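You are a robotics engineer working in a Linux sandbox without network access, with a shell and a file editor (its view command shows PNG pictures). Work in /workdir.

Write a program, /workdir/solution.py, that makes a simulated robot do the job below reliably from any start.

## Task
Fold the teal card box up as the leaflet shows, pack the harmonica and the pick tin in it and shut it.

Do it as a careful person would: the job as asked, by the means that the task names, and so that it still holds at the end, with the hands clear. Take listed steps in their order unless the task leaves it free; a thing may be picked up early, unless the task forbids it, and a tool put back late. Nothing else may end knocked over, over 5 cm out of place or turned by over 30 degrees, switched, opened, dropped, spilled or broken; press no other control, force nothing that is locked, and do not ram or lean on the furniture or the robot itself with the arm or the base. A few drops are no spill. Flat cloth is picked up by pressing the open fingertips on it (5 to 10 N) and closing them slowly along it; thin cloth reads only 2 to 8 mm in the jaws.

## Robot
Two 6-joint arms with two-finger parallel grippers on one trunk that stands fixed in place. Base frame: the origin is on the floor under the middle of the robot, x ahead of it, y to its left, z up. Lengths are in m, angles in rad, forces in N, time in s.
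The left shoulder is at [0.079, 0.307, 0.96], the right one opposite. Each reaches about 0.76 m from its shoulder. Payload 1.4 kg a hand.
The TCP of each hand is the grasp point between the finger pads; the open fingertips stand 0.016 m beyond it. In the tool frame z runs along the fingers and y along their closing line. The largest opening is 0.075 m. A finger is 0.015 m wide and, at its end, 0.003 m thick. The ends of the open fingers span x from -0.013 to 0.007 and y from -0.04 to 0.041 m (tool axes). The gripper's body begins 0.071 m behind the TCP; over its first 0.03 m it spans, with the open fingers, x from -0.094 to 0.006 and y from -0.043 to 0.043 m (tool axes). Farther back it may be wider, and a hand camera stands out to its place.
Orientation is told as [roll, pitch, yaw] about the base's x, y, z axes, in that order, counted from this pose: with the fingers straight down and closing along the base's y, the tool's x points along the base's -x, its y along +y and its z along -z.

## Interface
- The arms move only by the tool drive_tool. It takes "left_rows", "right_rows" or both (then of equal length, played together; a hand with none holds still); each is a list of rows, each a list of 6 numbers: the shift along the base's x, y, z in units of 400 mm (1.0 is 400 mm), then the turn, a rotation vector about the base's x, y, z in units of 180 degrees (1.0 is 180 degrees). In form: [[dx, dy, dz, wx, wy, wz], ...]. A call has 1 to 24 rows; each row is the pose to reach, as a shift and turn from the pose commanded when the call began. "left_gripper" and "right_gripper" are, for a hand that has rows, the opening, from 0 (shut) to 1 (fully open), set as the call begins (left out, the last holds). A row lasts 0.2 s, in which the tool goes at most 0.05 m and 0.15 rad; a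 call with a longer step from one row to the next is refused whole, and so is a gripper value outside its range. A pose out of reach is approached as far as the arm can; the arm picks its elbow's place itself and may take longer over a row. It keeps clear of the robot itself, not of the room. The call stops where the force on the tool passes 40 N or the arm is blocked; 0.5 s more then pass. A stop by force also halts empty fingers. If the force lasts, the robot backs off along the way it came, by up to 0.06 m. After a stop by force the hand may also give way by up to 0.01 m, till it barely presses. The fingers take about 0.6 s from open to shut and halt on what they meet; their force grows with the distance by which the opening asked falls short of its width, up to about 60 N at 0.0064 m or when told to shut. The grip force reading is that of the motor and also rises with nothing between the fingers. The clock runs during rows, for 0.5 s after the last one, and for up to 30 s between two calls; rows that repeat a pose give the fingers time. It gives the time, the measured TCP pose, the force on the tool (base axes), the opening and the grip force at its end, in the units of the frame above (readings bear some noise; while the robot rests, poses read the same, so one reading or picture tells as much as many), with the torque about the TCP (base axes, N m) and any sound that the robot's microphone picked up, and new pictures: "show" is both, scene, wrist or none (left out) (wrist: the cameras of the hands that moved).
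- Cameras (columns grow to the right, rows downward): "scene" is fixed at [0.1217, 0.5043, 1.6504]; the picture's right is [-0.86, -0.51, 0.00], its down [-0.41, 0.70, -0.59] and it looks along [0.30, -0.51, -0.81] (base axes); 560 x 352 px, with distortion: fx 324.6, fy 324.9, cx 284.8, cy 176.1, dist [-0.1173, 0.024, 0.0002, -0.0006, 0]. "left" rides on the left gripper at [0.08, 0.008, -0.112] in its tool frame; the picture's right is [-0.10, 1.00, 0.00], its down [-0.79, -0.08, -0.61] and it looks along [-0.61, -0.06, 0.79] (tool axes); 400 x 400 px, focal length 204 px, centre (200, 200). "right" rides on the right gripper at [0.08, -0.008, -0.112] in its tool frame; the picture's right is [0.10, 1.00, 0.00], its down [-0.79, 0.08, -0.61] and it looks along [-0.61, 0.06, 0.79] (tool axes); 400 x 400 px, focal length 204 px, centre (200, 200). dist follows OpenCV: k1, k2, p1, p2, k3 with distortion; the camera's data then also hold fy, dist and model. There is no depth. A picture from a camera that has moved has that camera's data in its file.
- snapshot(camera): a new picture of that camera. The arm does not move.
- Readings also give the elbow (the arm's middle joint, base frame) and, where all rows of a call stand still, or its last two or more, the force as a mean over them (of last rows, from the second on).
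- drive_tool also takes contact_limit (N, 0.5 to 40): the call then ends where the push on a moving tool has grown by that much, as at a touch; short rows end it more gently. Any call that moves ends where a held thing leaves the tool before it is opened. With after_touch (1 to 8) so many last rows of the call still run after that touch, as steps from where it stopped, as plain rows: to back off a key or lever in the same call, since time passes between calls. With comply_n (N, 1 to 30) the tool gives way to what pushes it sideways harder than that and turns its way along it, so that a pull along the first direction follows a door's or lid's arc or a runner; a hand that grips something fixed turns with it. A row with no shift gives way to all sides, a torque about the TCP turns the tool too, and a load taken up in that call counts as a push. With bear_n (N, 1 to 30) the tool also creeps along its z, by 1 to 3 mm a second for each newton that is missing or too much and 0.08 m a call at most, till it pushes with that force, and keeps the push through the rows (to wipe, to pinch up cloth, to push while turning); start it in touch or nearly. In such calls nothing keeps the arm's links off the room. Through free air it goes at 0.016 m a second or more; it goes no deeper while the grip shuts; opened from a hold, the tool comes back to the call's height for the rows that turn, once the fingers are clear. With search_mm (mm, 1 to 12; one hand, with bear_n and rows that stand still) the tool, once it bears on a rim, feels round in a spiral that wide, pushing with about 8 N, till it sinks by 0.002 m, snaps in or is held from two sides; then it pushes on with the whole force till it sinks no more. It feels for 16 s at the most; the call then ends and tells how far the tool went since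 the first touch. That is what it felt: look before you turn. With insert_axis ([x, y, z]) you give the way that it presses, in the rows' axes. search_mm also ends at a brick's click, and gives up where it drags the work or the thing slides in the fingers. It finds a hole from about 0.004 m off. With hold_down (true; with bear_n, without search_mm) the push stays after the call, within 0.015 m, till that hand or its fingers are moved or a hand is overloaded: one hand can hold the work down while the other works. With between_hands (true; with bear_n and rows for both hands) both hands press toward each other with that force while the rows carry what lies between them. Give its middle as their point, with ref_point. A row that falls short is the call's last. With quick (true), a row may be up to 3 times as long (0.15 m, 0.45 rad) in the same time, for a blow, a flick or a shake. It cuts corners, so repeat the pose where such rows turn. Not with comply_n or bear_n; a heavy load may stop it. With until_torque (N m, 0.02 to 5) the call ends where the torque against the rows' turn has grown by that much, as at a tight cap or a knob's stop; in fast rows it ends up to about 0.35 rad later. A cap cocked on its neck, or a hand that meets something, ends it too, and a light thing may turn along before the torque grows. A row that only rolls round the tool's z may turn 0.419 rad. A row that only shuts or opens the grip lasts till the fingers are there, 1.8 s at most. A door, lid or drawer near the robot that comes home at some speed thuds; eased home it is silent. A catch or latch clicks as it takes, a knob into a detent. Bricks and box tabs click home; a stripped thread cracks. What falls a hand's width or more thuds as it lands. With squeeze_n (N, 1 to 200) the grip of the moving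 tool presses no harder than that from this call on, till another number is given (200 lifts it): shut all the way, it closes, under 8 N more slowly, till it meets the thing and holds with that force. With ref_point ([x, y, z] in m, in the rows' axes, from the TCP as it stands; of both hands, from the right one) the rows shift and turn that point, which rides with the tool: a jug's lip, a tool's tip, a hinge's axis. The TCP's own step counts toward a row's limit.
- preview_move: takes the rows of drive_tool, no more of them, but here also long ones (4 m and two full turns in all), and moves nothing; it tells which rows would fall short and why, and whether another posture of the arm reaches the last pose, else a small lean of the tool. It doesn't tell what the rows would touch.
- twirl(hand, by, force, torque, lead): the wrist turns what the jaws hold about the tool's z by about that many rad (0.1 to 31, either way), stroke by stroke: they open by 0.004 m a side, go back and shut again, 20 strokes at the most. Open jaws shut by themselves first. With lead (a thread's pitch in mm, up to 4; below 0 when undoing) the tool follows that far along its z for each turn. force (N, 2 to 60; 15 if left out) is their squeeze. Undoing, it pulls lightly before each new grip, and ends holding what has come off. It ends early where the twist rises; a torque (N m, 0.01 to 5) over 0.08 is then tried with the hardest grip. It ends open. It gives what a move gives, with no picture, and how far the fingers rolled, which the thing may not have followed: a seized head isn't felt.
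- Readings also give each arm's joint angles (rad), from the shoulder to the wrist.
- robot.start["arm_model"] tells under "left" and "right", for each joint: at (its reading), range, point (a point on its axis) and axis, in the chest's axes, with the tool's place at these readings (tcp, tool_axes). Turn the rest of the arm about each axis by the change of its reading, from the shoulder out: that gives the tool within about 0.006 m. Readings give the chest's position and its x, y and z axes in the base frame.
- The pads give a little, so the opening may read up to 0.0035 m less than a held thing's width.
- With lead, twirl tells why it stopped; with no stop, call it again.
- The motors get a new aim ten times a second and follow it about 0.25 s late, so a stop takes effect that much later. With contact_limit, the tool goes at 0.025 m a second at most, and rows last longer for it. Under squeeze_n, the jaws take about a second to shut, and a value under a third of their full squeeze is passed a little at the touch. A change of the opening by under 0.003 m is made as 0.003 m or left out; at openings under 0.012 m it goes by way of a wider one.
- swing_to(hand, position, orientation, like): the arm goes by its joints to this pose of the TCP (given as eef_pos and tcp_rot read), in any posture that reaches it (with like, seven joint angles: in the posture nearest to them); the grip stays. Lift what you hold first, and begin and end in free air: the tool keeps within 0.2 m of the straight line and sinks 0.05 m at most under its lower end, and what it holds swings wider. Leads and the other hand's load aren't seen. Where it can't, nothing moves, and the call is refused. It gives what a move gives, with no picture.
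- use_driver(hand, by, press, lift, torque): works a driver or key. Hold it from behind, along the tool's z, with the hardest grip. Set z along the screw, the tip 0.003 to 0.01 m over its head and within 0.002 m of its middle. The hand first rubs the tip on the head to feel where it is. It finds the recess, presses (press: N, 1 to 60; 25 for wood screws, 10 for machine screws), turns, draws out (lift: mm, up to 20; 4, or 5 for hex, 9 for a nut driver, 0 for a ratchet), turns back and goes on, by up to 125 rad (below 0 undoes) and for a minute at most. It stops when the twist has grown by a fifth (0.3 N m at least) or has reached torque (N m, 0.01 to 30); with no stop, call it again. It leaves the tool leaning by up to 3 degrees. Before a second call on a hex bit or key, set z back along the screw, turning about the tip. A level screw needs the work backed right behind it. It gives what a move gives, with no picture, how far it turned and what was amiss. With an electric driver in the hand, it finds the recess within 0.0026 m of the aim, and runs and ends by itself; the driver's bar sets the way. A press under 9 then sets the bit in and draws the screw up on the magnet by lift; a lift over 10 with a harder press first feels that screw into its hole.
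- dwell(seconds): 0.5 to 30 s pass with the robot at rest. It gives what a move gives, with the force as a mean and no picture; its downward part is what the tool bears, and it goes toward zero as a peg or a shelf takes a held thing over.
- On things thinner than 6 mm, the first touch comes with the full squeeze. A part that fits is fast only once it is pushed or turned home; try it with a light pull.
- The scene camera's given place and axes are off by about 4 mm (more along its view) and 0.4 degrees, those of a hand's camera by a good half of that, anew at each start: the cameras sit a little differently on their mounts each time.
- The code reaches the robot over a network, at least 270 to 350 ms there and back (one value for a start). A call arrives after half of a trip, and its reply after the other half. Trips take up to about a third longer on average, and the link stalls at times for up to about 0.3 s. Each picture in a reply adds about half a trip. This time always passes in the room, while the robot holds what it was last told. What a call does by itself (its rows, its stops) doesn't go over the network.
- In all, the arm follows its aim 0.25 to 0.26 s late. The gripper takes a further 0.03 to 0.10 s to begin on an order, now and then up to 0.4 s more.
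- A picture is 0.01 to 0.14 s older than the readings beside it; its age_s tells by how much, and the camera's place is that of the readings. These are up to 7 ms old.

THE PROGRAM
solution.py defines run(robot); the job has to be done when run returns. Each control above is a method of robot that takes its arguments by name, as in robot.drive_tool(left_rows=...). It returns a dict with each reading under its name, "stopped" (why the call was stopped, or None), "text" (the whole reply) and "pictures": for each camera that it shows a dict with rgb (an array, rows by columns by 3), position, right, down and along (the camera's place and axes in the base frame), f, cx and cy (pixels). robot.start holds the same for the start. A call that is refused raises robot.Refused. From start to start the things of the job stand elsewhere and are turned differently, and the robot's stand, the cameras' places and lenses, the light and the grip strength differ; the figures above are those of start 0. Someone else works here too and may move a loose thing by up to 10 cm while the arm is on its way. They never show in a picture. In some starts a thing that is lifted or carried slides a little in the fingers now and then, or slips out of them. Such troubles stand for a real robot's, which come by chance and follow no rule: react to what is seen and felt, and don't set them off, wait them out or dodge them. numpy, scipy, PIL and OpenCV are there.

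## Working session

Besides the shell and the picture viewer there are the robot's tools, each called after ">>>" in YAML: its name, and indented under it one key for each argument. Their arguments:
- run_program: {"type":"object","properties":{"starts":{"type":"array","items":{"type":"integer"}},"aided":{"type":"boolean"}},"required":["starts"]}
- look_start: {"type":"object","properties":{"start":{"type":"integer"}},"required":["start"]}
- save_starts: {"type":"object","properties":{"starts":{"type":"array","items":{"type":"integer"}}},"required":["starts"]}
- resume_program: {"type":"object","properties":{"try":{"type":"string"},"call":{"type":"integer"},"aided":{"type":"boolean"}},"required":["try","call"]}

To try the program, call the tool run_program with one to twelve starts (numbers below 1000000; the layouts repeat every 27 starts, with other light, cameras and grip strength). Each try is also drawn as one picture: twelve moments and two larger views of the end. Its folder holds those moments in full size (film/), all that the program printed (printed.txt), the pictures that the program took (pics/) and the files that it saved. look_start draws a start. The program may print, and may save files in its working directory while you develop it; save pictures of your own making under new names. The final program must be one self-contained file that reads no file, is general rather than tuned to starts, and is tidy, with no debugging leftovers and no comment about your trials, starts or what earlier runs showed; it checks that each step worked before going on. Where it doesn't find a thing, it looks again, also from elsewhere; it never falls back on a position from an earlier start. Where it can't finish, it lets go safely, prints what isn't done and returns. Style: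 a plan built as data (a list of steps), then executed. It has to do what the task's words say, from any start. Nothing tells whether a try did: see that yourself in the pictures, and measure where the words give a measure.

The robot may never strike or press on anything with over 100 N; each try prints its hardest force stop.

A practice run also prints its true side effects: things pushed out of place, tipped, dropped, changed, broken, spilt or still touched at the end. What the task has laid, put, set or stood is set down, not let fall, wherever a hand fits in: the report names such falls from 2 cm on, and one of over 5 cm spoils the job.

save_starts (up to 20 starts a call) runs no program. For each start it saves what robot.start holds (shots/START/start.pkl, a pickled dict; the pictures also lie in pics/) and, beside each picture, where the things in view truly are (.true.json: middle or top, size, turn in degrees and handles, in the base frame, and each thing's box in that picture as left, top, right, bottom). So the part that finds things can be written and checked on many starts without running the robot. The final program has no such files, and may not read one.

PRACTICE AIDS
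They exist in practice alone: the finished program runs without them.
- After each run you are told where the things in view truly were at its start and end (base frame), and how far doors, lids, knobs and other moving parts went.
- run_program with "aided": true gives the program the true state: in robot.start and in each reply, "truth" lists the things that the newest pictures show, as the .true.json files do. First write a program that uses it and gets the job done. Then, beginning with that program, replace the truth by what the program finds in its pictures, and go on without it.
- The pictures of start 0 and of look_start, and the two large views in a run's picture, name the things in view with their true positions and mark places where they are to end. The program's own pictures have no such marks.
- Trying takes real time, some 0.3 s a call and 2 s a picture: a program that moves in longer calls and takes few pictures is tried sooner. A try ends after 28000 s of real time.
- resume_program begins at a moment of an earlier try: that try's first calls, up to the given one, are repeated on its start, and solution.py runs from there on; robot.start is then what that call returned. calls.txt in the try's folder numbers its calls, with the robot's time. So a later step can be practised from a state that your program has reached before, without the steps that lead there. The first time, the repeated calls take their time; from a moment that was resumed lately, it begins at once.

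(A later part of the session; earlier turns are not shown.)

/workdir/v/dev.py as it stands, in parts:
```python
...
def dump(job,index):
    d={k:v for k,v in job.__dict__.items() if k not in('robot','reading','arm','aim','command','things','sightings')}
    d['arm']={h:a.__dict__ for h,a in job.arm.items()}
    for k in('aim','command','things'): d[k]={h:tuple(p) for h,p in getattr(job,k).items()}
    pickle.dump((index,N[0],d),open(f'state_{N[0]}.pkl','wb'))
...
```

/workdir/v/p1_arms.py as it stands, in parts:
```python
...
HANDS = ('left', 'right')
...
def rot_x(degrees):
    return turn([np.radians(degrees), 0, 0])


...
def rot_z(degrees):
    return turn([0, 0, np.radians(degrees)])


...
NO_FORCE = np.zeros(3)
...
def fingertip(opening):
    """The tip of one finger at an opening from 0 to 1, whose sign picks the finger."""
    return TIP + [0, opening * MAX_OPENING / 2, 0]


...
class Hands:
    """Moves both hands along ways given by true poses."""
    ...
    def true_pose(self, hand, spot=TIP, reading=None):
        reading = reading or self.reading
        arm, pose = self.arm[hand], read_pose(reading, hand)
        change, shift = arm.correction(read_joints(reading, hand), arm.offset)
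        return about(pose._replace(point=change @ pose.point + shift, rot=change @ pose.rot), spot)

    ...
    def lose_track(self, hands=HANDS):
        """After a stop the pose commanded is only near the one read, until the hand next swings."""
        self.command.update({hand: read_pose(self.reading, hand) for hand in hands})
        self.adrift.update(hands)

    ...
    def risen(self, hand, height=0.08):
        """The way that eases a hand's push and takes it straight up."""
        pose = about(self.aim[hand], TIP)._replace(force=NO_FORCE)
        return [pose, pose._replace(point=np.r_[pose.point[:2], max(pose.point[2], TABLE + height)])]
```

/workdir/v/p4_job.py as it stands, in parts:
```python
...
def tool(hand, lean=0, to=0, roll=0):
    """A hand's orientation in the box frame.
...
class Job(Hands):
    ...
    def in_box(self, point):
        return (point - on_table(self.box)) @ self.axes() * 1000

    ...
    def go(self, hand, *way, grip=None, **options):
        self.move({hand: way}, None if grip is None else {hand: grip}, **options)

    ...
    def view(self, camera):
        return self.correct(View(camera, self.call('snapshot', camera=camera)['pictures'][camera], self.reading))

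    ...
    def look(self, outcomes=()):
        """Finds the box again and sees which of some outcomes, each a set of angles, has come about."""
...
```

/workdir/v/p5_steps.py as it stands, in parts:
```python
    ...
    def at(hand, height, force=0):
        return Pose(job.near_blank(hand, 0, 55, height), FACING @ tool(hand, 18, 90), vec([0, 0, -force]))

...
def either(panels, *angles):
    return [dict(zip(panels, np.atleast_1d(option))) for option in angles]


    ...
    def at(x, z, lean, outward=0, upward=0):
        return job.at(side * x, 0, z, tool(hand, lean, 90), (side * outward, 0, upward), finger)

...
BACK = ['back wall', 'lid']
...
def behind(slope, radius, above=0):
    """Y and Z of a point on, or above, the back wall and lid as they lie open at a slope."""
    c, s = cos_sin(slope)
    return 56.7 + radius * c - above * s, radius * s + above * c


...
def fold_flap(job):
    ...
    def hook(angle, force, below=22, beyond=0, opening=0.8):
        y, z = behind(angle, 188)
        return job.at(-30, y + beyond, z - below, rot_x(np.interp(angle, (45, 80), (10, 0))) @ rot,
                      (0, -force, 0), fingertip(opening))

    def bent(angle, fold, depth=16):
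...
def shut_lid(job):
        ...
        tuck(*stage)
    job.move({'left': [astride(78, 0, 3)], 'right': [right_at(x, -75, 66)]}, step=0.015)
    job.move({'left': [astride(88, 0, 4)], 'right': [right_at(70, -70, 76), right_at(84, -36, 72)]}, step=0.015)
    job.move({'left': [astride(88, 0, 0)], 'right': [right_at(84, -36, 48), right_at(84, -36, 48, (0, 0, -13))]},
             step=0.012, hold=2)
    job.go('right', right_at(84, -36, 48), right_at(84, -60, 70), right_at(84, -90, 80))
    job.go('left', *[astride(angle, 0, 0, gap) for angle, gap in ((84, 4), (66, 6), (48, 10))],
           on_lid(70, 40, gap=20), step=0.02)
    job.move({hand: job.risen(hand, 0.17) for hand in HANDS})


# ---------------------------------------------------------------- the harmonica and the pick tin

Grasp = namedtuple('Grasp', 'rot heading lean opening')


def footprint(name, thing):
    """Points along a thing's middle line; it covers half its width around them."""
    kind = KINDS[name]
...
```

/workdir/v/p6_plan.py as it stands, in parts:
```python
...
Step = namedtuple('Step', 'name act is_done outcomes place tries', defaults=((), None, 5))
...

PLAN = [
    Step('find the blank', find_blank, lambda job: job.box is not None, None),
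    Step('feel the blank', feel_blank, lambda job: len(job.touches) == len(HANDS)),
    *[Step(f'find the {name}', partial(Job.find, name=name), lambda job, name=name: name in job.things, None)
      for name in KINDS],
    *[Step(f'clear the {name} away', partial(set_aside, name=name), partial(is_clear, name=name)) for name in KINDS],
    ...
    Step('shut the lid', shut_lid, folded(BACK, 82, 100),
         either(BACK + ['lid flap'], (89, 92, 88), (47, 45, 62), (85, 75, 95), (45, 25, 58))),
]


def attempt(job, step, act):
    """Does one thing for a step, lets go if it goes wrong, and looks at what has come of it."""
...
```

```bash
cd /workdir; mkdir -p v/bak3; cp v/p[1-6]_*.py v/bak3/
python3 - <<'E'
s=open('v/p5_steps.py').read()
old="""        y, z = behind(angle, 188)
        return job.at(-30, y + beyond, z - below, rot_x(np.interp(angle, (45, 80), (10, 0))) @ rot,
                      (0, -force, 0), fingertip(opening))
"""
new="""        y, z = behind(angle, 188)
        clear_of_lid = rot_x(np.interp(angle, (45, 80), (10, 0))) @ rot @ rot_z(np.interp(angle, (30, 60), (-25, 0)))
        return job.at(-30, y + beyond, z - below, clear_of_lid, (0, -force, 0), fingertip(opening))
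"""
assert old in s
open('v/p5_steps.py','w').write(s.replace(old,new))
E
v/mk "resume='auto',stop='pack',spy=['flap'],cams=['left','right']"; grep -n "==" runs/119_start321/log.txt | tail -12; sed -n '/fold the lid flap/,+45p' runs/119_start321/log.txt | head -70
```

```text
136:== [133] fold the ears in (real 345s)
155:== [151] start the front wall (real 416s)
165:== [160] fold the wall top over (real 446s)
178:== [172] lock the inner wall (real 481s)
204:== [197] fold the back wall up (real 557s)
217:== [209] fold the left wing (real 637s)
228:== [219] fold the right wing (real 678s)
239:== [229] fold the lid flap (real 720s)
256:== [245] fold the lid flap (real 783s)
273:== [261] fold the lid flap (real 853s)
290:== [277] fold the lid flap (real 925s)
307:== [293] fold the lid flap (real 993s)
== [229] fold the lid flap (real 720s)
#230 494s l -150,59,171 aim -150,60,170 f 0,0,0 w0.0 | 
#231 497s r 51,-53,27 aim 50,-53,26 f 0,0,0 w33.9 | 
#232 499s r 50,-53,28 aim 50,-53,26 f 0,0,0 w8.8 | 
#233 500s r 51,-52,27 aim 50,-53,26 f 0,0,-3 w8.8 | 
#234 503s l -30,249,50 aim -30,248,45 f 0,0,0 w60.5 | 
#235 507s l -33,64,162 aim -30,70,166 f -0,-1,0 w60.5 | 
#236 508s l -30,63,164 aim -30,70,166 f -0,-1,0 w41.3 | 
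#237 510s l -30,62,164 aim -30,70,166 f -0,-1,0 w22.4 | 
#238 511s l -30,61,165 aim -30,70,166 f -0,-1,0 w0.0 | 
#239 513s l -120,71,188 aim -120,70,190 f 0,0,0 w0.0 | 
#240 514s r 50,-53,28 aim 50,-53,26 f 0,0,0 w8.8 | 
#241 516s r 50,-53,28 aim 50,-53,26 f 0,0,0 w33.6 | 
#242 517s r 50,-54,94 aim 50,-53,95 f 0,0,0 w33.6 | 
#243 520s l -90,67,180 aim -90,68,180 f 0,0,0 w0.0 | r 88,7,181 aim 90,7,180 f 0,0,0 w0.0 | 
   TRUE (349,-4,-90.0) rs=89 ls=89 rfe=90 rbe=83 lbe=84 fw=89 wt=89 iw=90 bw=17 rlw=93 llw=94  
   err (4.6,2.5,0.6) lbe+3 [1.6s] share 0.97
== [245] fold the lid flap (real 783s)
#246 524s l -151,59,167 aim -150,60,170 f 0,0,0 w0.0 | 
#247 526s r 49,-53,29 aim 50,-53,26 f 0,0,0 w33.9 | 
#248 528s r 49,-53,29 aim 50,-53,26 f 0,0,0 w8.8 | 
#249 529s r 50,-52,29 aim 50,-53,26 f 0,0,-3 w8.8 | 
#250 532s l -29,255,38 aim -30,253,30 f 0,0,0 w59.8 | 
#251 536s l -30,64,162 aim -30,70,166 f -0,-1,0 w59.8 | 
#252 538s l -29,63,166 aim -30,70,166 f -0,-1,0 w40.9 | 
#253 539s l -30,63,165 aim -30,70,166 f -0,-1,0 w22.7 | 
#254 541s l -30,63,166 aim -30,70,166 f -0,-1,0 w0.0 | 
#255 542s l -118,68,186 aim -120,70,190 f 0,0,0 w0.0 | 
#256 544s r 49,-52,29 aim 50,-53,26 f 0,0,0 w8.8 | 
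#257 546s r 49,-52,29 aim 50,-53,26 f 0,0,0 w33.6 | 
#258 547s r 50,-55,92 aim 50,-53,95 f 0,0,0 w33.6 | 
#259 549s l -90,66,181 aim -89,67,180 f 0,0,0 w0.0 | r 91,5,181 aim 90,5,180 f 0,0,0 w0.0 | 
   TRUE (351,-4,-90.0) rs=89 ls=89 rfe=90 rbe=83 lbe=84 fw=89 wt=87 iw=92 bw=15 l=-2 rlw=93 llw=94  
   err (5.2,2.4,0.6) lbe+3 [1.5s] share 0.99
== [261] fold the lid flap (real 853s)
#262 554s l -150,60,168 aim -150,60,170 f 0,0,0 w0.0 | 
#263 556s r 50,-52,27 aim 50,-53,26 f 0,0,0 w33.9 | 
#264 558s r 51,-52,27 aim 50,-53,26 f 0,0,0 w8.8 | 
#265 559s r 52,-52,26 aim 50,-53,26 f 0,0,-3 w8.8 | 
#266 562s l -32,259,30 aim -30,256,20 f 0,0,0 w59.8 | 
#267 567s l -30,65,161 aim -30,70,166 f 0,-1,0 w59.8 | 
#268 568s l -30,61,165 aim -30,70,166 f 0,-1,0 w40.9 | 
#269 570s l -30,62,165 aim -30,70,166 f 0,-1,0 w22.7 | 
#270 571s l -29,63,165 aim -30,70,166 f 0,-1,0 w0.0 | 
#271 573s l -119,70,188 aim -120,70,190 f 0,0,0 w0.0 | 
#272 574s r 50,-52,27 aim 50,-53,26 f 0,0,0 w8.8 | 
== [277] fold the lid flap (real 925s)
#278 584s l -150,59,169 aim -150,60,170 f 0,0,0 w0.0 | 
#279 586s r 50,-53,28 aim 50,-53,26 f 0,0,0 w33.9 | 
#280 589s r 51,-54,28 aim 50,-53,26 f 0,0,0 w8.8 | 
#281 590s r 51,-53,27 aim 50,-53,26 f 0,0,-3 w8.8 | 
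#282 593s l -28,263,17 aim -30,259,5 f 0,0,0 w59.8 | 
#283 598s l -30,64,162 aim -30,70,166 f 0,-1,0 w59.8 | 
#284 599s l -29,62,167 aim -30,70,166 f 0,-1,0 w40.9 | 
#285 601s l -29,62,166 aim -30,70,166 f 0,-1,0 w22.7 | 
#286 602s l -30,63,165 aim -30,70,166 f 0,-1,0 w0.0 | 
#287 603s l -118,69,186 aim -120,70,190 f 0,0,0 w0.0 | 
#288 604s r 49,-53,28 aim 50,-53,26 f 0,0,0 w8.8 | 
#289 606s r 49,-53,28 aim 50,-53,26 f 0,0,0 w33.6 | 
#290 608s r 51,-55,93 aim 50,-53,95 f 0,0,0 w33.6 | 
#291 610s l -88,62,179 aim -89,62,180 f 0,0,0 w0.0 | r 90,-2,181 aim 90,-0,180 f 0,0,0 w0.0 | 
   TRUE (356,-3,-90.0) rs=89 ls=89 rfe=90 rbe=83 lbe=84 fw=89 wt=86 iw=94 bw=9 l=-2 rlw=93 llw=94  
   err (5.0,2.2,0.9) lbe+4 [1.5s] share 0.98
== [293] fold the lid flap (real 993s)
#294 614s l -149,60,169 aim -150,60,170 f 0,0,0 w0.0 | 
#295 617s r 49,-52,28 aim 50,-53,26 f 0,0,0 w33.9 | 
#296 619s r 49,-52,28 aim 50,-53,26 f 0,0,0 w8.8 | 
#297 620s r 49,-53,28 aim 50,-53,26 f 0,0,-3 w8.8 | 
#298 623s l -29,263,17 aim -30,259,3 f 0,0,0 w59.8 | 
#299 628s l -31,63,160 aim -30,70,166 f 0,-1,0 w59.8 | 
```

>>> resume_program:
  try: "119_start321"
  call: 229
  aided: true

```text
start 321: the program ran to its end; ended at 550 s after 56 calls; force stops 0; side effects: none; picture: runs/121_start321/film.png
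truly, at the start (base frame, m): teal card box middle [0.477, -0.08, 0.751], turned -2.0 degrees; harmonica middle [0.427, 0.28, 0.76], turned -36.0 degrees; teal card box inside top [0.477, -0.078, 0.753], turned -2.0 degrees; pick tin middle [0.435, -0.279, 0.759], turned -88.0 degrees; teal card box left front ear middle [0.364, -0.158, 0.751], turned to -0.0 degrees (shut 90.0, open 0.0); teal card box left lid wing middle [0.384, 0.081, 0.751], turned to 0.0 degrees (shut 90.0, open 0.0); teal card box left back ear middle [0.37, 0.004, 0.751], turned to 0.0 degrees (shut 90.0, open 0.0); teal card box left side middle [0.367, -0.076, 0.751], turned to -0.0 degrees (shut 90.0, open 0.0); teal card box inner wall middle [0.472, -0.213, 0.751], turned to -0.0 degrees (shut 90.0, open 0.0); teal card box wall top middle [0.473, -0.187, 0.751], turned to -0.0 degrees (shut 90.0, open 0.0); teal card box front wall middle [0.474, -0.16, 0.751], turned to -0.0 degrees (shut 90.0, open 0.0); teal card box lid middle [0.483, 0.075, 0.751], turned to -0.0 degrees (shut 90.0, open 0.0); teal card box lid flap middle [0.485, 0.146, 0.751], turned to 0.0 degrees (shut 90.0, open 0.0); teal card box back wall middle [0.48, 0.0, 0.751], turned to -0.0 degrees (shut 90.0, open 0.0); teal card box right front ear middle [0.584, -0.166, 0.751], turned to -0.0 degrees (shut 90.0, open 0.0); teal card box right lid wing middle [0.582, 0.074, 0.751], turned to 0.0 degrees (shut 90.0, open 0.0)
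truly, at the end (base frame, m): teal card box middle [0.348, -0.004, 0.751], turned -90.0 degrees; harmonica middle [0.427, 0.28, 0.76], turned -36.0 degrees; teal card box inside top [0.35, -0.004, 0.753], turned -90.0 degrees; pick tin middle [0.435, -0.279, 0.759], turned -88.0 degrees; teal card box left lid wing middle [0.47, 0.076, 0.831], turned to 93.6 degrees (shut 90.0, open 0.0); teal card box lid flap middle [0.514, -0.005, 0.87], turned to 58.6 degrees (shut 90.0, open 0.0); teal card box right lid wing middle [0.469, -0.086, 0.831], turned to 93.2 degrees (shut 90.0, open 0.0); teal card box left back ear middle [0.404, 0.056, 0.775], turned to 85.2 degrees (shut 90.0, open 0.0); teal card box right side middle [0.348, -0.091, 0.775], turned to 89.2 degrees (shut 90.0, open 0.0); teal card box lid middle [0.479, -0.005, 0.817], turned to 0.8 degrees (shut 90.0, open 0.0); teal card box left side middle [0.349, 0.083, 0.775], turned to 89.2 degrees (shut 90.0, open 0.0); teal card box right back ear middle [0.403, -0.065, 0.775], turned to 85.2 degrees (shut 90.0, open 0.0); teal card box wall top middle [0.295, -0.004, 0.799], turned to 88.2 degrees (shut 90.0, open 0.0); teal card box back wall middle [0.423, -0.005, 0.767], turned to 40.8 degrees (shut 90.0, open 0.0); teal card box inner wall middle [0.299, -0.004, 0.776], turned to 90.9 degrees (shut 90.0, open 0.0); teal card box front wall middle [0.291, -0.004, 0.775], turned to 89.4 degrees (shut 90.0, open 0.0)
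truly, parts that move: teal card box left front ear turns from 90 (shut) to 0 (open) degrees: -0 at the start, -0 to -0 on the way, -0 at the end; teal card box left lid wing turns from 90 (shut) to 0 (open) degrees: 0 at the start, 0 to 93.6 on the way, 93.6 at the end; teal card box left back ear turns from 90 (shut) to 0 (open) degrees: 0 at the start, 0 to 88.9 on the way, 85.2 at the end; teal card box left side turns from 90 (shut) to 0 (open) degrees: -0 at the start, -0 to 89.2 on the way, 89.2 at the end; teal card box inner wall turns from 90 (shut) to 0 (open) degrees: -0 at the start, -0 to 91.1 on the way, 90.9 at the end; teal card box wall top turns from 90 (shut) to 0 (open) degrees: -0 at the start, -0 to 89.8 on the way, 88.2 at the end; teal card box front wall turns from 90 (shut) to 0 (open) degrees: -0 at the start, -0 to 89.9 on the way, 89.4 at the end; teal card box lid turns from 90 (shut) to 0 (open) degrees: -0 at the start, -0.3 to 11 on the way, 0.8 at the end
```

```bash
cd /workdir; cat runs/121_start321/log.txt; cat v/t8.py
```

```text
resume /workdir/runs/119_start321/state_229.pkl
== [229] fold the lid flap (real 0s)
#230 493s l -150,59,170 aim -150,60,170 f 0,0,0 w0.0 | 
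      spy (348,-5,-91.0) lbe=84 wt=90 iw=89 
#233 496s r 51,-53,27 aim 50,-53,26 f 0,0,0 w33.9 | 
      spy (348,-5,-91.0) lbe=84 wt=90 iw=89 
#236 499s r 50,-54,27 aim 50,-53,26 f 0,0,0 w8.8 | 
      spy (349,-5,-90.0) lbe=84 wt=90 
#239 501s r 50,-54,26 aim 50,-53,26 f 0,0,-3 w8.8 | 
      spy (349,-5,-90.0) lbe=84 wt=90 
#242 506s l -31,249,48 aim -30,248,45 f 0,0,0 w60.5 | 
      spy (349,-5,-90.0) lbe=84 wt=90 
#245 510s l -29,73,168 aim -30,70,166 f -0,-1,0 w60.5 | 
      spy (348,-4,-90.0) rbe=88 wt=90 bw=77 l=11 
#248 513s l -30,67,168 aim -30,70,166 f -0,-1,0 w41.6 | 
      spy (348,-4,-90.0) rbe=89 lbe=89 wt=90 bw=80 l=10 
#251 516s l -29,66,165 aim -30,70,166 f -0,-1,0 w22.7 | 
      spy (348,-4,-90.0) rbe=89 lbe=89 wt=90 bw=82 l=8 
#254 518s l -30,66,165 aim -30,70,166 f -0,-1,0 w2.1 | 
      spy (348,-4,-90.0) rbe=89 lbe=89 wt=90 bw=82 l=7 
#257 524s l -29,127,126 aim -30,127,126 f 0,0,0 w2.1 | 
      spy (348,-4,-90.0) wt=90 bw=52 l=6 lf=112 
#260 528s l -30,153,128 aim -30,152,127 f 0,0,0 w2.1 | 
      spy (348,-4,-90.0) wt=90 bw=47 lf=59 
#263 531s l -29,152,129 aim -30,152,127 f 0,0,0 w22.0 | 
      spy (348,-4,-90.0) wt=90 bw=43 lf=59 
#266 534s l -29,136,175 aim -30,135,178 f 0,0,0 w22.0 | 
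      spy (348,-4,-90.0) wt=90 bw=41 lf=59 
#269 536s l -118,68,187 aim -120,70,190 f 0,0,0 w22.0 | 
      spy (348,-4,-90.0) wt=90 bw=41 lf=59 
#272 539s r 51,-54,27 aim 50,-53,26 f 0,0,0 w8.8 | 
      spy (348,-4,-90.0) wt=90 bw=41 lf=59 
#275 542s r 51,-53,27 aim 50,-53,26 f 0,0,0 w33.6 | 
      spy (348,-4,-90.0) bw=41 lf=59 
#278 544s r 50,-54,94 aim 50,-53,95 f 0,0,0 w33.6 | 
      spy (348,-4,-90.0) bw=41 lf=59 
#281 548s l -89,67,181 aim -90,68,180 f 0,0,0 w0.0 | r 89,6,181 aim 90,7,180 f 0,0,0 w0.0 | 
      spy (348,-4,-90.0) bw=41 lf=59 
   TRUE (348,-4,-90.0) rs=89 ls=89 rbe=85 lbe=85 fw=89 wt=88 iw=91 bw=41 lf=59 rlw=93 llw=94  
   err (4.1,2.9,0.3) [3.0s] share 0.93
real 128s
import pickle,numpy as np,cv2,sys,glob
R=[r for r in pickle.load(open(glob.glob(f'/workdir/runs/{sys.argv[1]}*/rec.pkl')[0],'rb')) if r['kind']=='view' and str(r['n']) in sys.argv[2:]]
ims=[]
for r in R:
    im=cv2.resize(np.array(r['picture']['rgb']).astype('uint8'),(400,400)); cv2.putText(im,f"{r['n']}{r['name'][0]}",(2,14),0,.55,(255,255,0)); ims.append(im)
while len(ims)%3: ims.append(ims[0]*0)
cv2.imwrite('/workdir/v/m.png',np.vstack([np.hstack(ims[i:i+3]) for i in range(0,len(ims),3)])[:,:,::-1])
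```

```bash
cd /workdir; python3 v/t8.py 121 243 244 246 247 255 256
```

```text
(no output)
```

View /workdir/v/m.png

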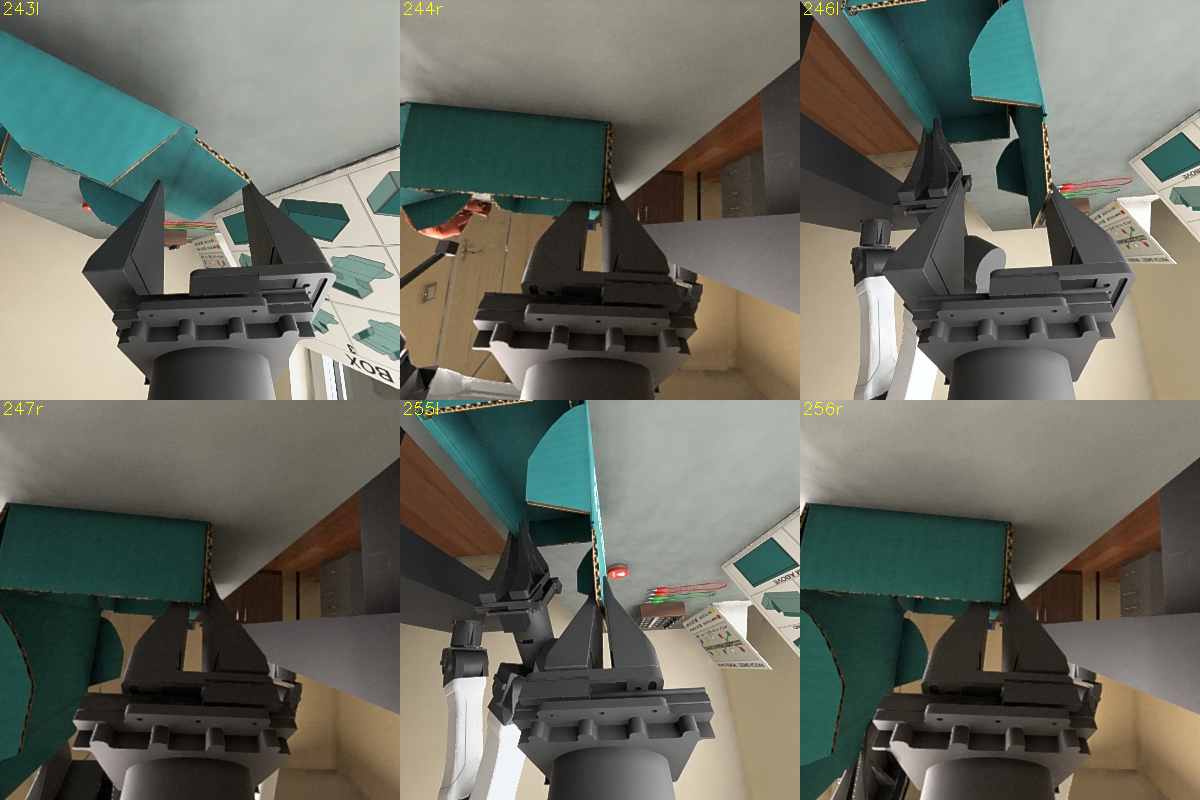

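>>> resume_program:
  try: "119_start321"
  call: 261
  aided: true

```text
start 321: the program ran to its end; ended at 610 s after 56 calls; force stops 0; side effects: none; picture: runs/122_start321/film.png
truly, at the start (base frame, m): teal card box middle [0.477, -0.08, 0.751], turned -2.0 degrees; harmonica middle [0.427, 0.28, 0.76], turned -36.0 degrees; teal card box inside top [0.477, -0.078, 0.753], turned -2.0 degrees; pick tin middle [0.435, -0.279, 0.759], turned -88.0 degrees; teal card box left front ear middle [0.364, -0.158, 0.751], turned to -0.0 degrees (shut 90.0, open 0.0); teal card box left lid wing middle [0.384, 0.081, 0.751], turned to 0.0 degrees (shut 90.0, open 0.0); teal card box left back ear middle [0.37, 0.004, 0.751], turned to 0.0 degrees (shut 90.0, open 0.0); teal card box left side middle [0.367, -0.076, 0.751], turned to -0.0 degrees (shut 90.0, open 0.0); teal card box inner wall middle [0.472, -0.213, 0.751], turned to -0.0 degrees (shut 90.0, open 0.0); teal card box wall top middle [0.473, -0.187, 0.751], turned to -0.0 degrees (shut 90.0, open 0.0); teal card box front wall middle [0.474, -0.16, 0.751], turned to -0.0 degrees (shut 90.0, open 0.0); teal card box lid middle [0.483, 0.075, 0.751], turned to -0.0 degrees (shut 90.0, open 0.0); teal card box lid flap middle [0.485, 0.146, 0.751], turned to 0.0 degrees (shut 90.0, open 0.0); teal card box back wall middle [0.48, 0.0, 0.751], turned to -0.0 degrees (shut 90.0, open 0.0); teal card box right front ear middle [0.584, -0.166, 0.751], turned to -0.0 degrees (shut 90.0, open 0.0); teal card box right lid wing middle [0.582, 0.074, 0.751], turned to 0.0 degrees (shut 90.0, open 0.0)
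truly, at the end (base frame, m): teal card box middle [0.354, -0.003, 0.751], turned -90.0 degrees; harmonica middle [0.427, 0.28, 0.76], turned -36.0 degrees; teal card box inside top [0.355, -0.003, 0.753], turned -90.0 degrees; pick tin middle [0.435, -0.279, 0.759], turned -88.0 degrees; teal card box left lid wing middle [0.476, 0.078, 0.831], turned to 93.5 degrees (shut 90.0, open 0.0); teal card box lid flap middle [0.52, -0.003, 0.869], turned to 59.0 degrees (shut 90.0, open 0.0); teal card box left back ear middle [0.409, 0.058, 0.775], turned to 85.1 degrees (shut 90.0, open 0.0); teal card box right side middle [0.354, -0.09, 0.775], turned to 89.1 degrees (shut 90.0, open 0.0); teal card box right lid wing middle [0.475, -0.084, 0.831], turned to 93.1 degrees (shut 90.0, open 0.0); teal card box lid middle [0.485, -0.003, 0.816], turned to 0.8 degrees (shut 90.0, open 0.0); teal card box left side middle [0.354, 0.084, 0.775], turned to 89.1 degrees (shut 90.0, open 0.0); teal card box wall top middle [0.3, -0.003, 0.799], turned to 86.0 degrees (shut 90.0, open 0.0); teal card box right back ear middle [0.409, -0.063, 0.775], turned to 85.0 degrees (shut 90.0, open 0.0); teal card box back wall middle [0.428, -0.003, 0.767], turned to 40.7 degrees (shut 90.0, open 0.0); teal card box inner wall middle [0.304, -0.003, 0.776], turned to 93.1 degrees (shut 90.0, open 0.0); teal card box front wall middle [0.297, -0.003, 0.775], turned to 89.4 degrees (shut 90.0, open 0.0)
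truly, parts that move: teal card box left front ear turns from 90 (shut) to 0 (open) degrees: -0 at the start, -0 to -0 on the way, -0 at the end; teal card box left lid wing turns from 90 (shut) to 0 (open) degrees: 0 at the start, 0 to 93.6 on the way, 93.5 at the end; teal card box left back ear turns from 90 (shut) to 0 (open) degrees: 0 at the start, 0 to 88.9 on the way, 85.1 at the end; teal card box left side turns from 90 (shut) to 0 (open) degrees: -0 at the start, -0 to 89.2 on the way, 89.1 at the end; teal card box inner wall turns from 90 (shut) to 0 (open) degrees: -0 at the start, -0 to 93.6 on the way, 93.1 at the end; teal card box wall top turns from 90 (shut) to 0 (open) degrees: -0 at the start, -0 to 90.1 on the way, 86 at the end; teal card box front wall turns from 90 (shut) to 0 (open) degrees: -0 at the start, -0 to 90 on the way, 89.4 at the end; teal card box lid turns from 90 (shut) to 0 (open) degrees: -0 at the start, -2.6 to 12.1 on the way, 0.8 at the end
```

```bash
cd /workdir; sed -n '/shut the lid/,$p' runs/119_start309/log.txt; ls runs/119_start309/state_*|sort -t_ -k3 -n|tail -3; tail -3 runs/119_start309/calls.txt
```

```text
== [272] shut the lid (real 893s)
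#273 575s l 49,204,181 aim 50,203,180 f 0,0,0 w75.0 | r 87,-40,121 aim 87,-40,120 f 0,0,0 w0.0 | 
   SIGHT -0,7,3
#275 578s r 87,-23,43 aim 87,-21,45 f 1,-0,-14 w0.0 | 
#276 580s l 52,154,64 aim 50,154,60 f 0,0,0 w75.0 | 
#277 583s l 47,48,115 aim 50,48,119 f -0,-1,-0 w75.0 | 
#278 586s l 46,51,36 aim 50,51,35 f -0,-5,-2 w75.0 | 
#279 587s l 47,52,35 aim 50,51,35 f 0,-0,-2 w75.0 | 
#280 590s r 47,-46,120 aim 50,-45,125 f 0,0,0 w0.0 | 
#281 592s l 49,51,35 aim 50,51,35 f 0,-0,-1 w75.0 | r 49,-47,103 aim 50,-49,102 f 0,1,-2 w0.0 | 
#282 593s l 49,51,34 aim 50,51,35 f 0,-2,-1 w75.0 | r 49,-47,93 aim 50,-51,87 f -0,2,-2 w0.0 | 
#283 594s l 49,53,32 aim 50,51,35 f -0,-3,-1 w75.0 | r 49,-44,83 aim 50,-46,73 f -0,2,-1 w0.0 | 
#284 596s l 49,53,33 aim 50,51,35 f -0,-3,-2 w75.0 | r 52,-48,69 aim 50,-48,61 f -0,2,-0 w0.0 | 
#285 597s r 52,-48,68 aim 50,-48,61 f -0,3,-0 w0.0 | 
#286 598s l 49,53,33 aim 50,51,35 f -0,-3,-2 w75.0 | r 51,-51,56 aim 50,-51,49 f 0,3,0 w0.0 | 
#287 600s l 50,53,33 aim 50,51,35 f 0,0,-3 w75.0 | r 49,-81,61 aim 50,-82,63 f 0,0,0 w0.0 | 
#288 602s l 50,54,31 aim 50,51,35 f 0,0,-4 w75.0 | r 84,-43,72 aim 84,-43,69 f 0,0,0 w0.0 | 
#289 604s l 51,51,35 aim 50,51,35 f 0,0,0 w75.0 | r 83,-45,43 aim 84,-43,45 f 0,0,-13 w0.0 | 
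#290 606s r 82,-96,72 aim 84,-97,77 f 0,0,0 w0.0 | 
#291 609s l 51,61,115 aim 50,61,119 f 0,0,0 w75.0 | 
#292 611s l 49,88,163 aim 50,87,170 f 0,0,0 w75.0 | r 84,-96,165 aim 84,-97,170 f 0,0,0 w0.0 | 
#293 614s l 60,91,177 aim 60,90,180 f 0,0,0 w0.0 | r -0,-90,179 aim 0,-90,180 f 0,0,0 w0.0 | 
   TRUE (392,-18,-0.0) rs=90 ls=90 lfe=90 rbe=89 lbe=89 fw=89 wt=89 iw=90 bw=87 l=94 lf=86 rlw=92 llw=92  
   err (-7.1,-3.5,-0.5) rbe-3 lbe-6 llw+3 [2.9s] share 0.98
ALL DONE
PRINT ALL DONE
real 991s
runs/119_start309/state_261.pkl
runs/119_start309/state_272.pkl
runs/119_start309/state_295.pkl
293 614.5 s drive_tool
294 614.7 s snapshot
295 615.2 s snapshot
```

```bash
cd /workdir; cat > v/exp.py <<'E'

_move=Hands.move
def move(self,ways,*a,**k):
    if CFG.get('skip'):
        ways={h:[p._replace(force=NO_FORCE,point=p.point+[0,0,.022]) if h=='right' and abs(self.in_box(p.point)[0]-84)<1.5 and self.in_box(p.point)[2]<52 else p for p in w] for h,w in ways.items()}
    return _move(self,ways,*a,**k)
Hands.move=move
def spy(job):
    V=[job.view(h) for h in HANDS]; T={}
    for v in V: T.update(v.truth)
    say('   spy',{k[14:]:t.get('now') for k,t in T.items() if k.endswith(('lid','back wall','flap','front wall'))}, T.get('teal card box',{}).get('centre'))
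def test(job):
    step=PLAN[-1]
    CFG['skip']=True
    attempt(job,step,step.act)
    CFG['skip']=False
    dump(job,len(PLAN)-1)
    rot=tool('right',20,-50,-50)
    job.go('right',job.at(0,-34,95,rot),job.at(0,-34,66,rot),grip=0)
    job.go('right',job.at(0,-34,48,rot),step=0.01,hold=2); spy(job)
    for f in (3,6,10,15):
        job.go('right',job.at(0,-34,48,rot,(0,0,-f)),step=0.01,hold=2); spy(job)
    job.go('right',*job.risen('right',0.1))
    job.look()
E
v/mk "resume='auto',only=test"
```

```text
(no output)
```

>>> resume_program:
  try: "119_start309"
  call: 272
  aided: true

```text
start 309: the program ran to its end; ended at 637 s after 43 calls; force stops 0; side effects: none; picture: runs/123_start309/film.png
truly, at the start (base frame, m): teal card box middle [0.479, 0.043, 0.751], turned -84.0 degrees; harmonica middle [0.532, 0.288, 0.76], turned 143.0 degrees; teal card box inside top [0.481, 0.043, 0.753], turned -84.0 degrees; pick tin middle [0.534, -0.269, 0.759], turned -92.0 degrees; red plug middle [0.612, -0.441, 0.757], turned 90.0 degrees; red plug middle [0.612, -0.483, 0.757], turned 90.0 degrees; green plug middle [0.612, -0.524, 0.757], turned 90.0 degrees; teal card box left front ear middle [0.386, 0.144, 0.751], turned to -0.0 degrees (shut 90.0, open 0.0); teal card box right front ear middle [0.408, -0.075, 0.751], turned to -0.0 degrees (shut 90.0, open 0.0); teal card box left side middle [0.468, 0.153, 0.751], turned to -0.0 degrees (shut 90.0, open 0.0)
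truly, at the end (base frame, m): teal card box inside top [0.393, -0.018, 0.753], turned 0.0 degrees; teal card box wall top middle [0.393, -0.073, 0.799], turned to 90.0 degrees (shut 90.0, open 0.0); teal card box front wall middle [0.393, -0.077, 0.775], turned to 89.4 degrees (shut 90.0, open 0.0); teal card box inner wall middle [0.393, -0.07, 0.775], turned to 90.5 degrees (shut 90.0, open 0.0); teal card box lid middle [0.393, -0.013, 0.795], turned to 96.1 degrees (shut 90.0, open 0.0); teal card box back wall middle [0.394, 0.038, 0.775], turned to 87.5 degrees (shut 90.0, open 0.0); teal card box right side middle [0.48, -0.02, 0.775], turned to 89.9 degrees (shut 90.0, open 0.0); teal card box left side middle [0.307, -0.019, 0.775], turned to 89.9 degrees (shut 90.0, open 0.0); orange t-shirt middle [0.735, 0.369, 0.784], its own corners (two of the hem, then the upper outer ends) [[0.814, 0.373, 0.751], [0.744, 0.361, 0.751], [0.681, 0.464, 0.751], [0.788, 0.307, 0.751]], the middle of its top edge [0.654, 0.381, 0.76], 17% lying open; red plug middle [0.612, -0.441, 0.757], turned 90.0 degrees
truly, parts that move: teal card box left front ear turns from 90 (shut) to 0 (open) degrees: -0 at the start, -17.9 to 148.7 on the way, 89.6 at the end; teal card box right front ear turns from 90 (shut) to 0 (open) degrees: -0 at the start, -22.5 to 148.5 on the way, 89.6 at the end; teal card box left side turns from 90 (shut) to 0 (open) degrees: -0 at the start, -0.1 to 142.6 on the way, 89.9 at the end; teal card box left back ear turns from 90 (shut) to 0 (open) degrees: 0 at the start, -17.9 to 150.2 on the way, 89.4 at the end; teal card box front wall turns from 90 (shut) to 0 (open) degrees: -0 at the start, -0 to 92.3 on the way, 89.4 at the end; teal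 card box wall top turns from 90 (shut) to 0 (open) degrees: -0 at the start, -0 to 98.3 on the way, 90 at the end; teal card box inner wall turns from 90 (shut) to 0 (open) degrees: -0 at the start, -0 to 108.2 on the way, 90.5 at the end; teal card box back wall turns from 90 (shut) to 0 (open) degrees: -0 at the start, -0.2 to 90.5 on the way, 87.5 at the end
```

```bash
cd /workdir; tail -n +12 runs/123_start309/log.txt
```

```text
#283 594s l 48,53,33 aim 50,51,35 f -0,-3,-1 w75.0 | r 49,-46,83 aim 50,-46,74 f -0,2,-1 w0.0 | 
  !! {'hands': '21@0/2'}
#284 595s r 49,-45,82 aim 50,-46,74 f -0,3,-1 w0.0 | 
  !! {'hands': '16@0/2'}
#285 596s l 48,54,33 aim 50,51,35 f -0,-3,-2 w75.0 | r 50,-47,69 aim 50,-48,62 f -0,3,-0 w0.0 | 
  !! {'hands': '8@2/3'}
#286 598s l 48,53,33 aim 50,51,35 f -0,-3,-2 w75.0 | r 49,-50,56 aim 50,-51,50 f -0,3,0 w0.0 | 
  !! {'hands': '15@0/4'}
#287 599s l 49,51,34 aim 50,51,35 f 0,0,-3 w75.0 | r 47,-82,59 aim 50,-82,64 f 0,0,0 w0.0 | 
  !! {'hands': '15@4/5'}
#288 601s l 49,52,31 aim 50,51,35 f 0,0,-4 w75.0 | r 82,-43,73 aim 84,-43,70 f 0,0,0 w0.0 | 
  !! {'hands': '12@3/5'}
#289 603s l 50,51,34 aim 50,51,35 f 0,0,0 w75.0 | r 83,-43,72 aim 84,-43,68 f 0,0,0 w0.0 | 
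  !! {'hands': '12@0/4'}
#290 605s r 83,-96,75 aim 84,-97,78 f 0,0,0 w0.0 | 
#291 607s l 50,61,115 aim 50,61,119 f 0,0,0 w75.0 | 
#292 609s l 49,89,163 aim 50,87,170 f 0,0,0 w75.0 | r 82,-96,165 aim 84,-97,170 f 0,0,0 w0.0 | 
#293 613s l 60,91,177 aim 60,90,180 f 0,0,0 w0.0 | r -1,-90,179 aim 0,-90,180 f 0,0,0 w0.0 | 
   TRUE (393,-20,0.0) rs=90 rfe=90 lfe=90 rbe=89 fw=89 wt=89 iw=90 bw=87 l=94 lf=85 rlw=92 llw=92  
   err (-6.7,-2.3,-1.2) rbe-3 llw+3 [2.6s] share 0.98
#296 619s r 1,-33,69 aim -0,-34,66 f 0,0,0 w0.0 | 
#297 620s r 1,-33,51 aim -0,-34,48 f 0,0,0 w0.0 | 
   spy {'lid flap': 85.4, 'front wall': 89.4, 'lid': 94.2, 'back wall': 87.4} [0.393, -0.02, 0.751]
#300 623s r -0,-33,48 aim -0,-34,48 f 0,0,-3 w0.0 | 
   spy {'lid flap': 84.1, 'front wall': 89.4, 'lid': 95.5, 'back wall': 87.7} [0.393, -0.02, 0.751]
#303 626s r -1,-33,47 aim -0,-34,48 f 0,0,-6 w0.0 | 
   spy {'lid flap': 83.8, 'front wall': 89.4, 'lid': 95.7, 'back wall': 87.6} [0.393, -0.02, 0.751]
#306 628s r -1,-34,45 aim -0,-34,48 f 0,0,-10 w0.0 | 
   spy {'lid flap': 81.9, 'front wall': 89.4, 'lid': 96.1, 'back wall': 87.6} [0.393, -0.02, 0.751]
#309 630s r -3,-35,44 aim -0,-34,48 f 0,0,-15 w0.0 | 
   spy {'lid flap': 81.9, 'front wall': 89.4, 'lid': 96.1, 'back wall': 87.6} [0.393, -0.02, 0.751]
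#312 633s r -1,-36,96 aim -0,-34,100 f 0,0,0 w0.0 | 
#313 636s l 57,92,180 aim 58,91,180 f 0,0,0 w0.0 | r 1,-90,176 aim 2,-90,180 f 0,0,0 w0.0 | 
   TRUE (393,-20,0.0) rs=90 rfe=90 lfe=90 rbe=89 fw=89 wt=90 iw=90 bw=88 l=96 lf=82 rlw=92 llw=92  
   err (-6.7,-3.2,-1.3) rbe-3 wt-3 l-4 lf+6 llw+3 [2.4s] share 0.96
real 102s
```

```bash
cd /workdir; ls runs/118_start309 runs/118_start309/film; cat runs/118_start309/printed.txt; tail -30 runs/118_start309/calls.txt | awk '{printf "%s ",$0} END{print ""}'; ls runs/118_start309/pics | tail -8; grep -n "SPOT\|pack\|turn the" runs/119_start309/log.txt | tail -12
```

```text
runs/118_start309:
calls.txt
film
film.png
pics
printed.txt
solution.py

runs/118_start309/film:
00_0s.png
01_17s.png
02_36s.png
03_90s.png
04_116s.png
05_148s.png
06_184s.png
07_239s.png
08_308s.png
09_406s.png
10_505s.png
11_623s.png
The box is folded, packed and shut.
272 570.5 s drive_tool 273 572.1 s drive_tool 274 573.5 s drive_tool 275 577.0 s drive_tool 276 577.2 s snapshot 277 577.7 s snapshot 278 581.6 s drive_tool 279 581.9 s snapshot 280 584.4 s drive_tool 281 586.4 s drive_tool 282 589.0 s drive_tool 283 592.2 s drive_tool 284 593.3 s drive_tool 285 596.5 s drive_tool 286 598.0 s drive_tool 287 599.4 s drive_tool 288 600.6 s drive_tool 289 602.0 s drive_tool 290 603.2 s drive_tool 291 604.4 s drive_tool 292 605.8 s drive_tool 293 607.4 s drive_tool 294 609.2 s drive_tool 295 611.8 s drive_tool 296 613.8 s drive_tool 297 616.7 s drive_tool 298 618.6 s drive_tool 299 622.2 s drive_tool 300 622.5 s snapshot 301 623.0 s snapshot 
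319_right.json
319_right.png
321_right.json
321_right.png
343_left.json
343_left.png
344_right.json
344_right.png
38:   SPOT #44 harmonica 0.50 at 531,280 141 true 532,288,760 143.0 tilt 0
43:   SPOT #48 pick tin 0.94 at 524,-277 0 true 534,-269,759 -92.0 tilt 0
244:== [235] pack the harmonica (real 746s)
247:   SPOT #238 harmonica 0.59 at 534,281 142 true 532,288,760 143.0 tilt 0
254:   SPOT #245 harmonica 0.71 at 363,28 115 true 367,32,763 116.0 tilt 0
258:== [248] pack the pick tin (real 796s)
261:   SPOT #251 pick tin 1.02 at 524,-282 0 true 534,-269,759 -92.0 tilt 0
268:   SPOT #258 pick tin 1.28 at 338,-39 0 true 345,-39,762 -49.0 tilt 0
272:== [261] turn the box (real 848s)
```

```bash
cd /workdir; ls runs/118_start309/pics | grep png | tail -14 | tr '\n' ' '; python3 - <<'E'
import cv2,glob,numpy as np
f=sorted(glob.glob('runs/118_start309/pics/*.png'))[-9:]
ims=[]
for p in f:
    im=cv2.resize(cv2.imread(p),(400,400)); cv2.putText(im,p.split('/')[-1],(2,14),0,.55,(0,255,255)); ims.append(im)
cv2.imwrite('v/m.png',np.vstack([np.hstack(ims[i:i+3]) for i in range(0,9,3)]))
E
sed -n 258,285p runs/119_start309/log.txt
```

```text
279_right.png 283_left.png 290_left.png 292_left.png 293_right.png 297_right.png 304_right.png 306_left.png 307_right.png 318_left.png 319_right.png 321_right.png 343_left.png 344_right.png == [248] pack the pick tin (real 796s)
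#249 525s l -332,-46,180 aim -333,-48,180 f 0,0,0 w0.0 | 
#250 528s r 270,185,74 aim 271,190,75 f 0,0,0 w74.7 | 
   SPOT #251 pick tin 1.02 at 524,-282 0 true 534,-269,759 -92.0 tilt 0
#252 530s r 274,190,8 aim 276,191,4 f 0,0,0 w74.7 | 
#253 532s r 274,190,7 aim 276,191,4 f 0,0,0 w48.3 | 
#254 536s r 45,-8,61 aim 45,-6,64 f 0,0,0 w48.3 | 
#255 538s r 46,-9,3 aim 45,-6,0 f 0,0,-2 w48.3 | 
#256 540s r 46,-9,-2 aim 45,-6,0 f 0,0,-2 w57.3 | 
#257 542s r 46,-8,86 aim 45,-6,90 f 0,0,0 w57.3 | 
   SPOT #258 pick tin 1.28 at 338,-39 0 true 345,-39,762 -49.0 tilt 0
#259 546s l -95,66,181 aim -94,65,180 f 0,0,0 w0.0 | r 89,15,179 aim 89,15,180 f 0,0,0 w0.0 | 
   TRUE (358,5,-92.0) rs=89 ls=89 rbe=85 lbe=85 fw=89 wt=89 iw=90 bw=37 lf=60 rlw=93 llw=93  
   err (-8.3,-1.5,-1.4) rlw-3 [3.2s] share 0.94
== [261] turn the box (real 848s)
#262 553s r 345,-9,179 aim 345,-10,180 f 0,0,0 w0.0 | 
#263 555s l -20,-52,28 aim -20,-53,26 f 0,0,0 w33.9 | 
#264 557s l -20,-52,28 aim -20,-53,26 f 0,0,0 w8.7 | 
#265 561s l 75,18,29 aim 76,20,26 f 0,0,0 w8.7 | 
#266 562s l -22,-53,29 aim -20,-53,26 f 0,0,0 w8.7 | 
#267 564s l -21,-54,28 aim -20,-53,26 f 0,0,0 w33.6 | 
#268 566s l -20,-53,90 aim -20,-53,95 f 0,0,0 w33.6 | 
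#269 567s l -20,-52,143 aim -20,-53,150 f 0,0,0 w33.6 | 
#270 570s l 60,91,180 aim 60,90,180 f 0,0,0 w0.0 | r -3,-94,180 aim 0,-90,180 f 0,0,0 w0.0 | 
   TRUE (392,-16,0.0) rs=89 rfe=90 lfe=90 rbe=85 fw=89 wt=89 iw=90 bw=37 lf=60 rlw=93 llw=93  
   err (-6.3,-0.4,-0.2) [0.9s] share 0.88
== [272] shut the lid (real 893s)
#273 575s l 49,204,181 aim 50,203,180 f 0,0,0 w75.0 | r 87,-40,121 aim 87,-40,120 f 0,0,0 w0.0 | 
```

View /workdir/v/m.png

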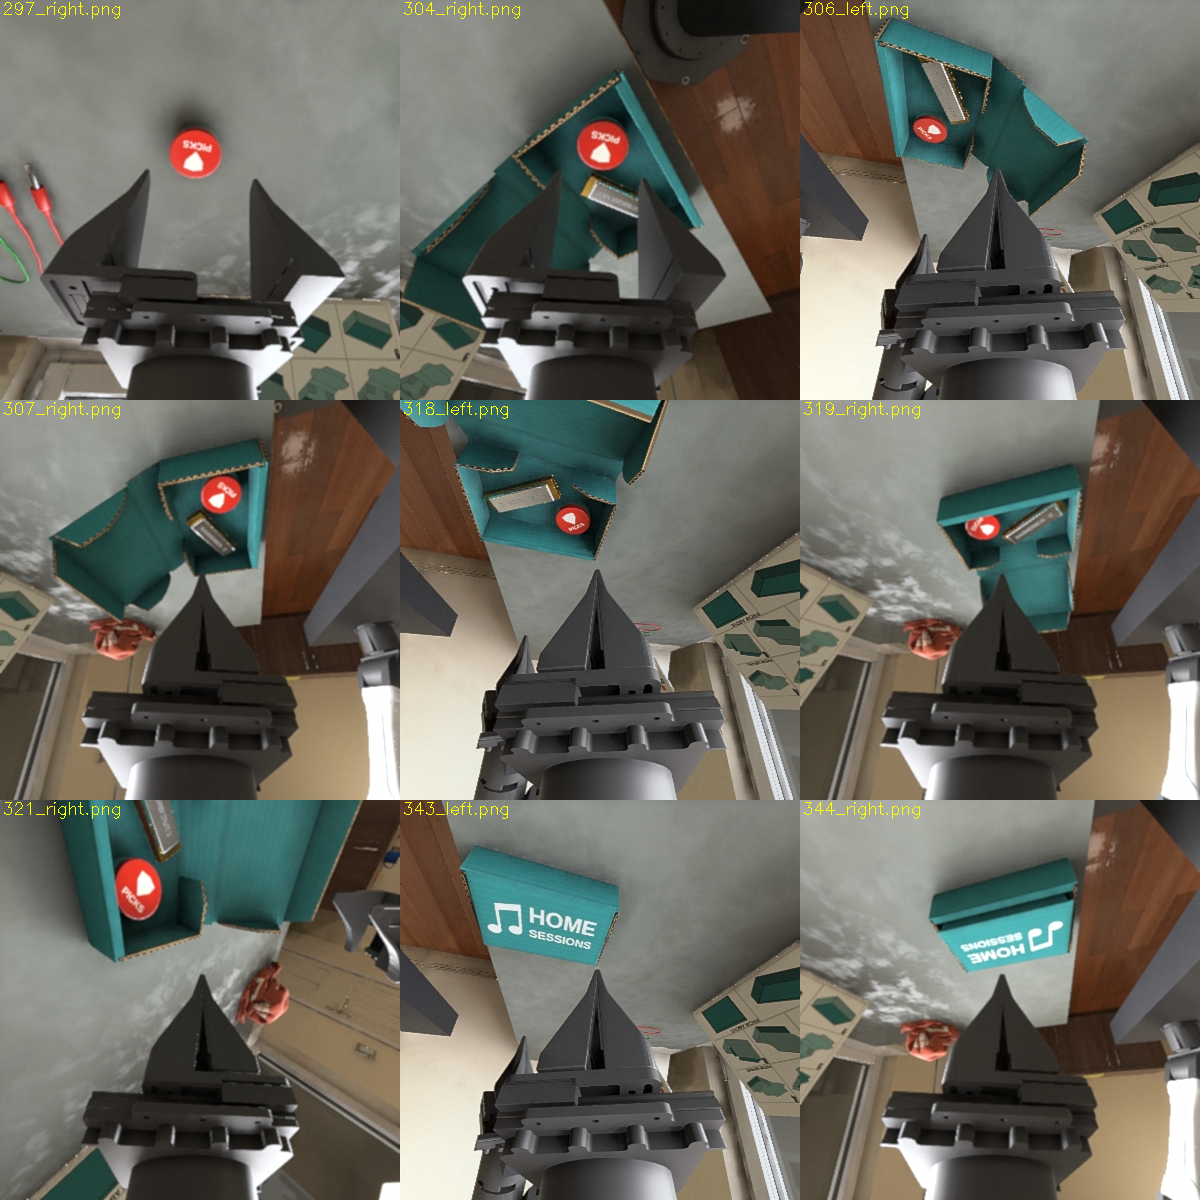

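```bash
cd /workdir; python3 - <<'E'
s=open('v/p5_steps.py').read()
old="""    job.move({hand: job.risen(hand, 0.17) for hand in HANDS})

"""
new="""    job.move({hand: job.risen(hand, 0.17) for hand in HANDS})


def press_lid(job):
    rot = tool('right', 20, -50, -50)
    job.go('right', job.at(0, -34, 100, rot), job.at(0, -34, 70, rot), grip=0)
    job.go('right', job.at(0, -34, 48, rot), job.at(0, -34, 48, rot, (0, 0, -8)), step=0.01, hold=2)
    job.go('right', *job.risen('right', 0.1))

"""
assert s.count(old)==1
open('v/p5_steps.py','w').write(s.replace(old,new))
s=open('v/p6_plan.py').read()
old="""(85, 75, 95), (45, 25, 58))),
"""
new="""(85, 75, 95), (45, 25, 58))),
    Step('press the lid home', press_lid, is_shut, either(BACK, (88, 94), (87, 87))),
"""
assert s.count(old)==1
s=s.replace(old,new)
old="""PLAN = ["""
new="""def is_shut(job):
    return sum(map(job.angle, BACK)) > 178.5


PLAN = ["""
s=s.replace(old,new)
open('v/p6_plan.py','w').write(s)
E
cat > v/exp.py <<'E'

def spy(job):
    V=[job.view(h) for h in HANDS]; T={}
    for v in V: T.update(v.truth)
    say('   spy',{k[14:]:t.get('now') for k,t in T.items() if k.endswith(('lid','back wall','flap','front wall','wing'))}, T.get('teal card box',{}).get('centre'),T.get('pick tin',{}).get('centre'),T.get('teal card box lid flap',{}).get('centre'))
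def test(job):
    job.lose_track(); job.aim={h:job.true_pose(h) for h in HANDS}
    spy(job)
    job.look(PLAN[-2].outcomes)
    step=PLAN[-1]
    for i in range(3):
        say('sum',sum(map(job.angle,BACK)))
        if is_shut(job): break
        attempt(job,step,step.act); spy(job)
    dump(job,len(PLAN)-1)
E
v/mk "resume='/workdir/runs/119_start309/state_295.pkl',only=test"
```

```text
(no output)
```

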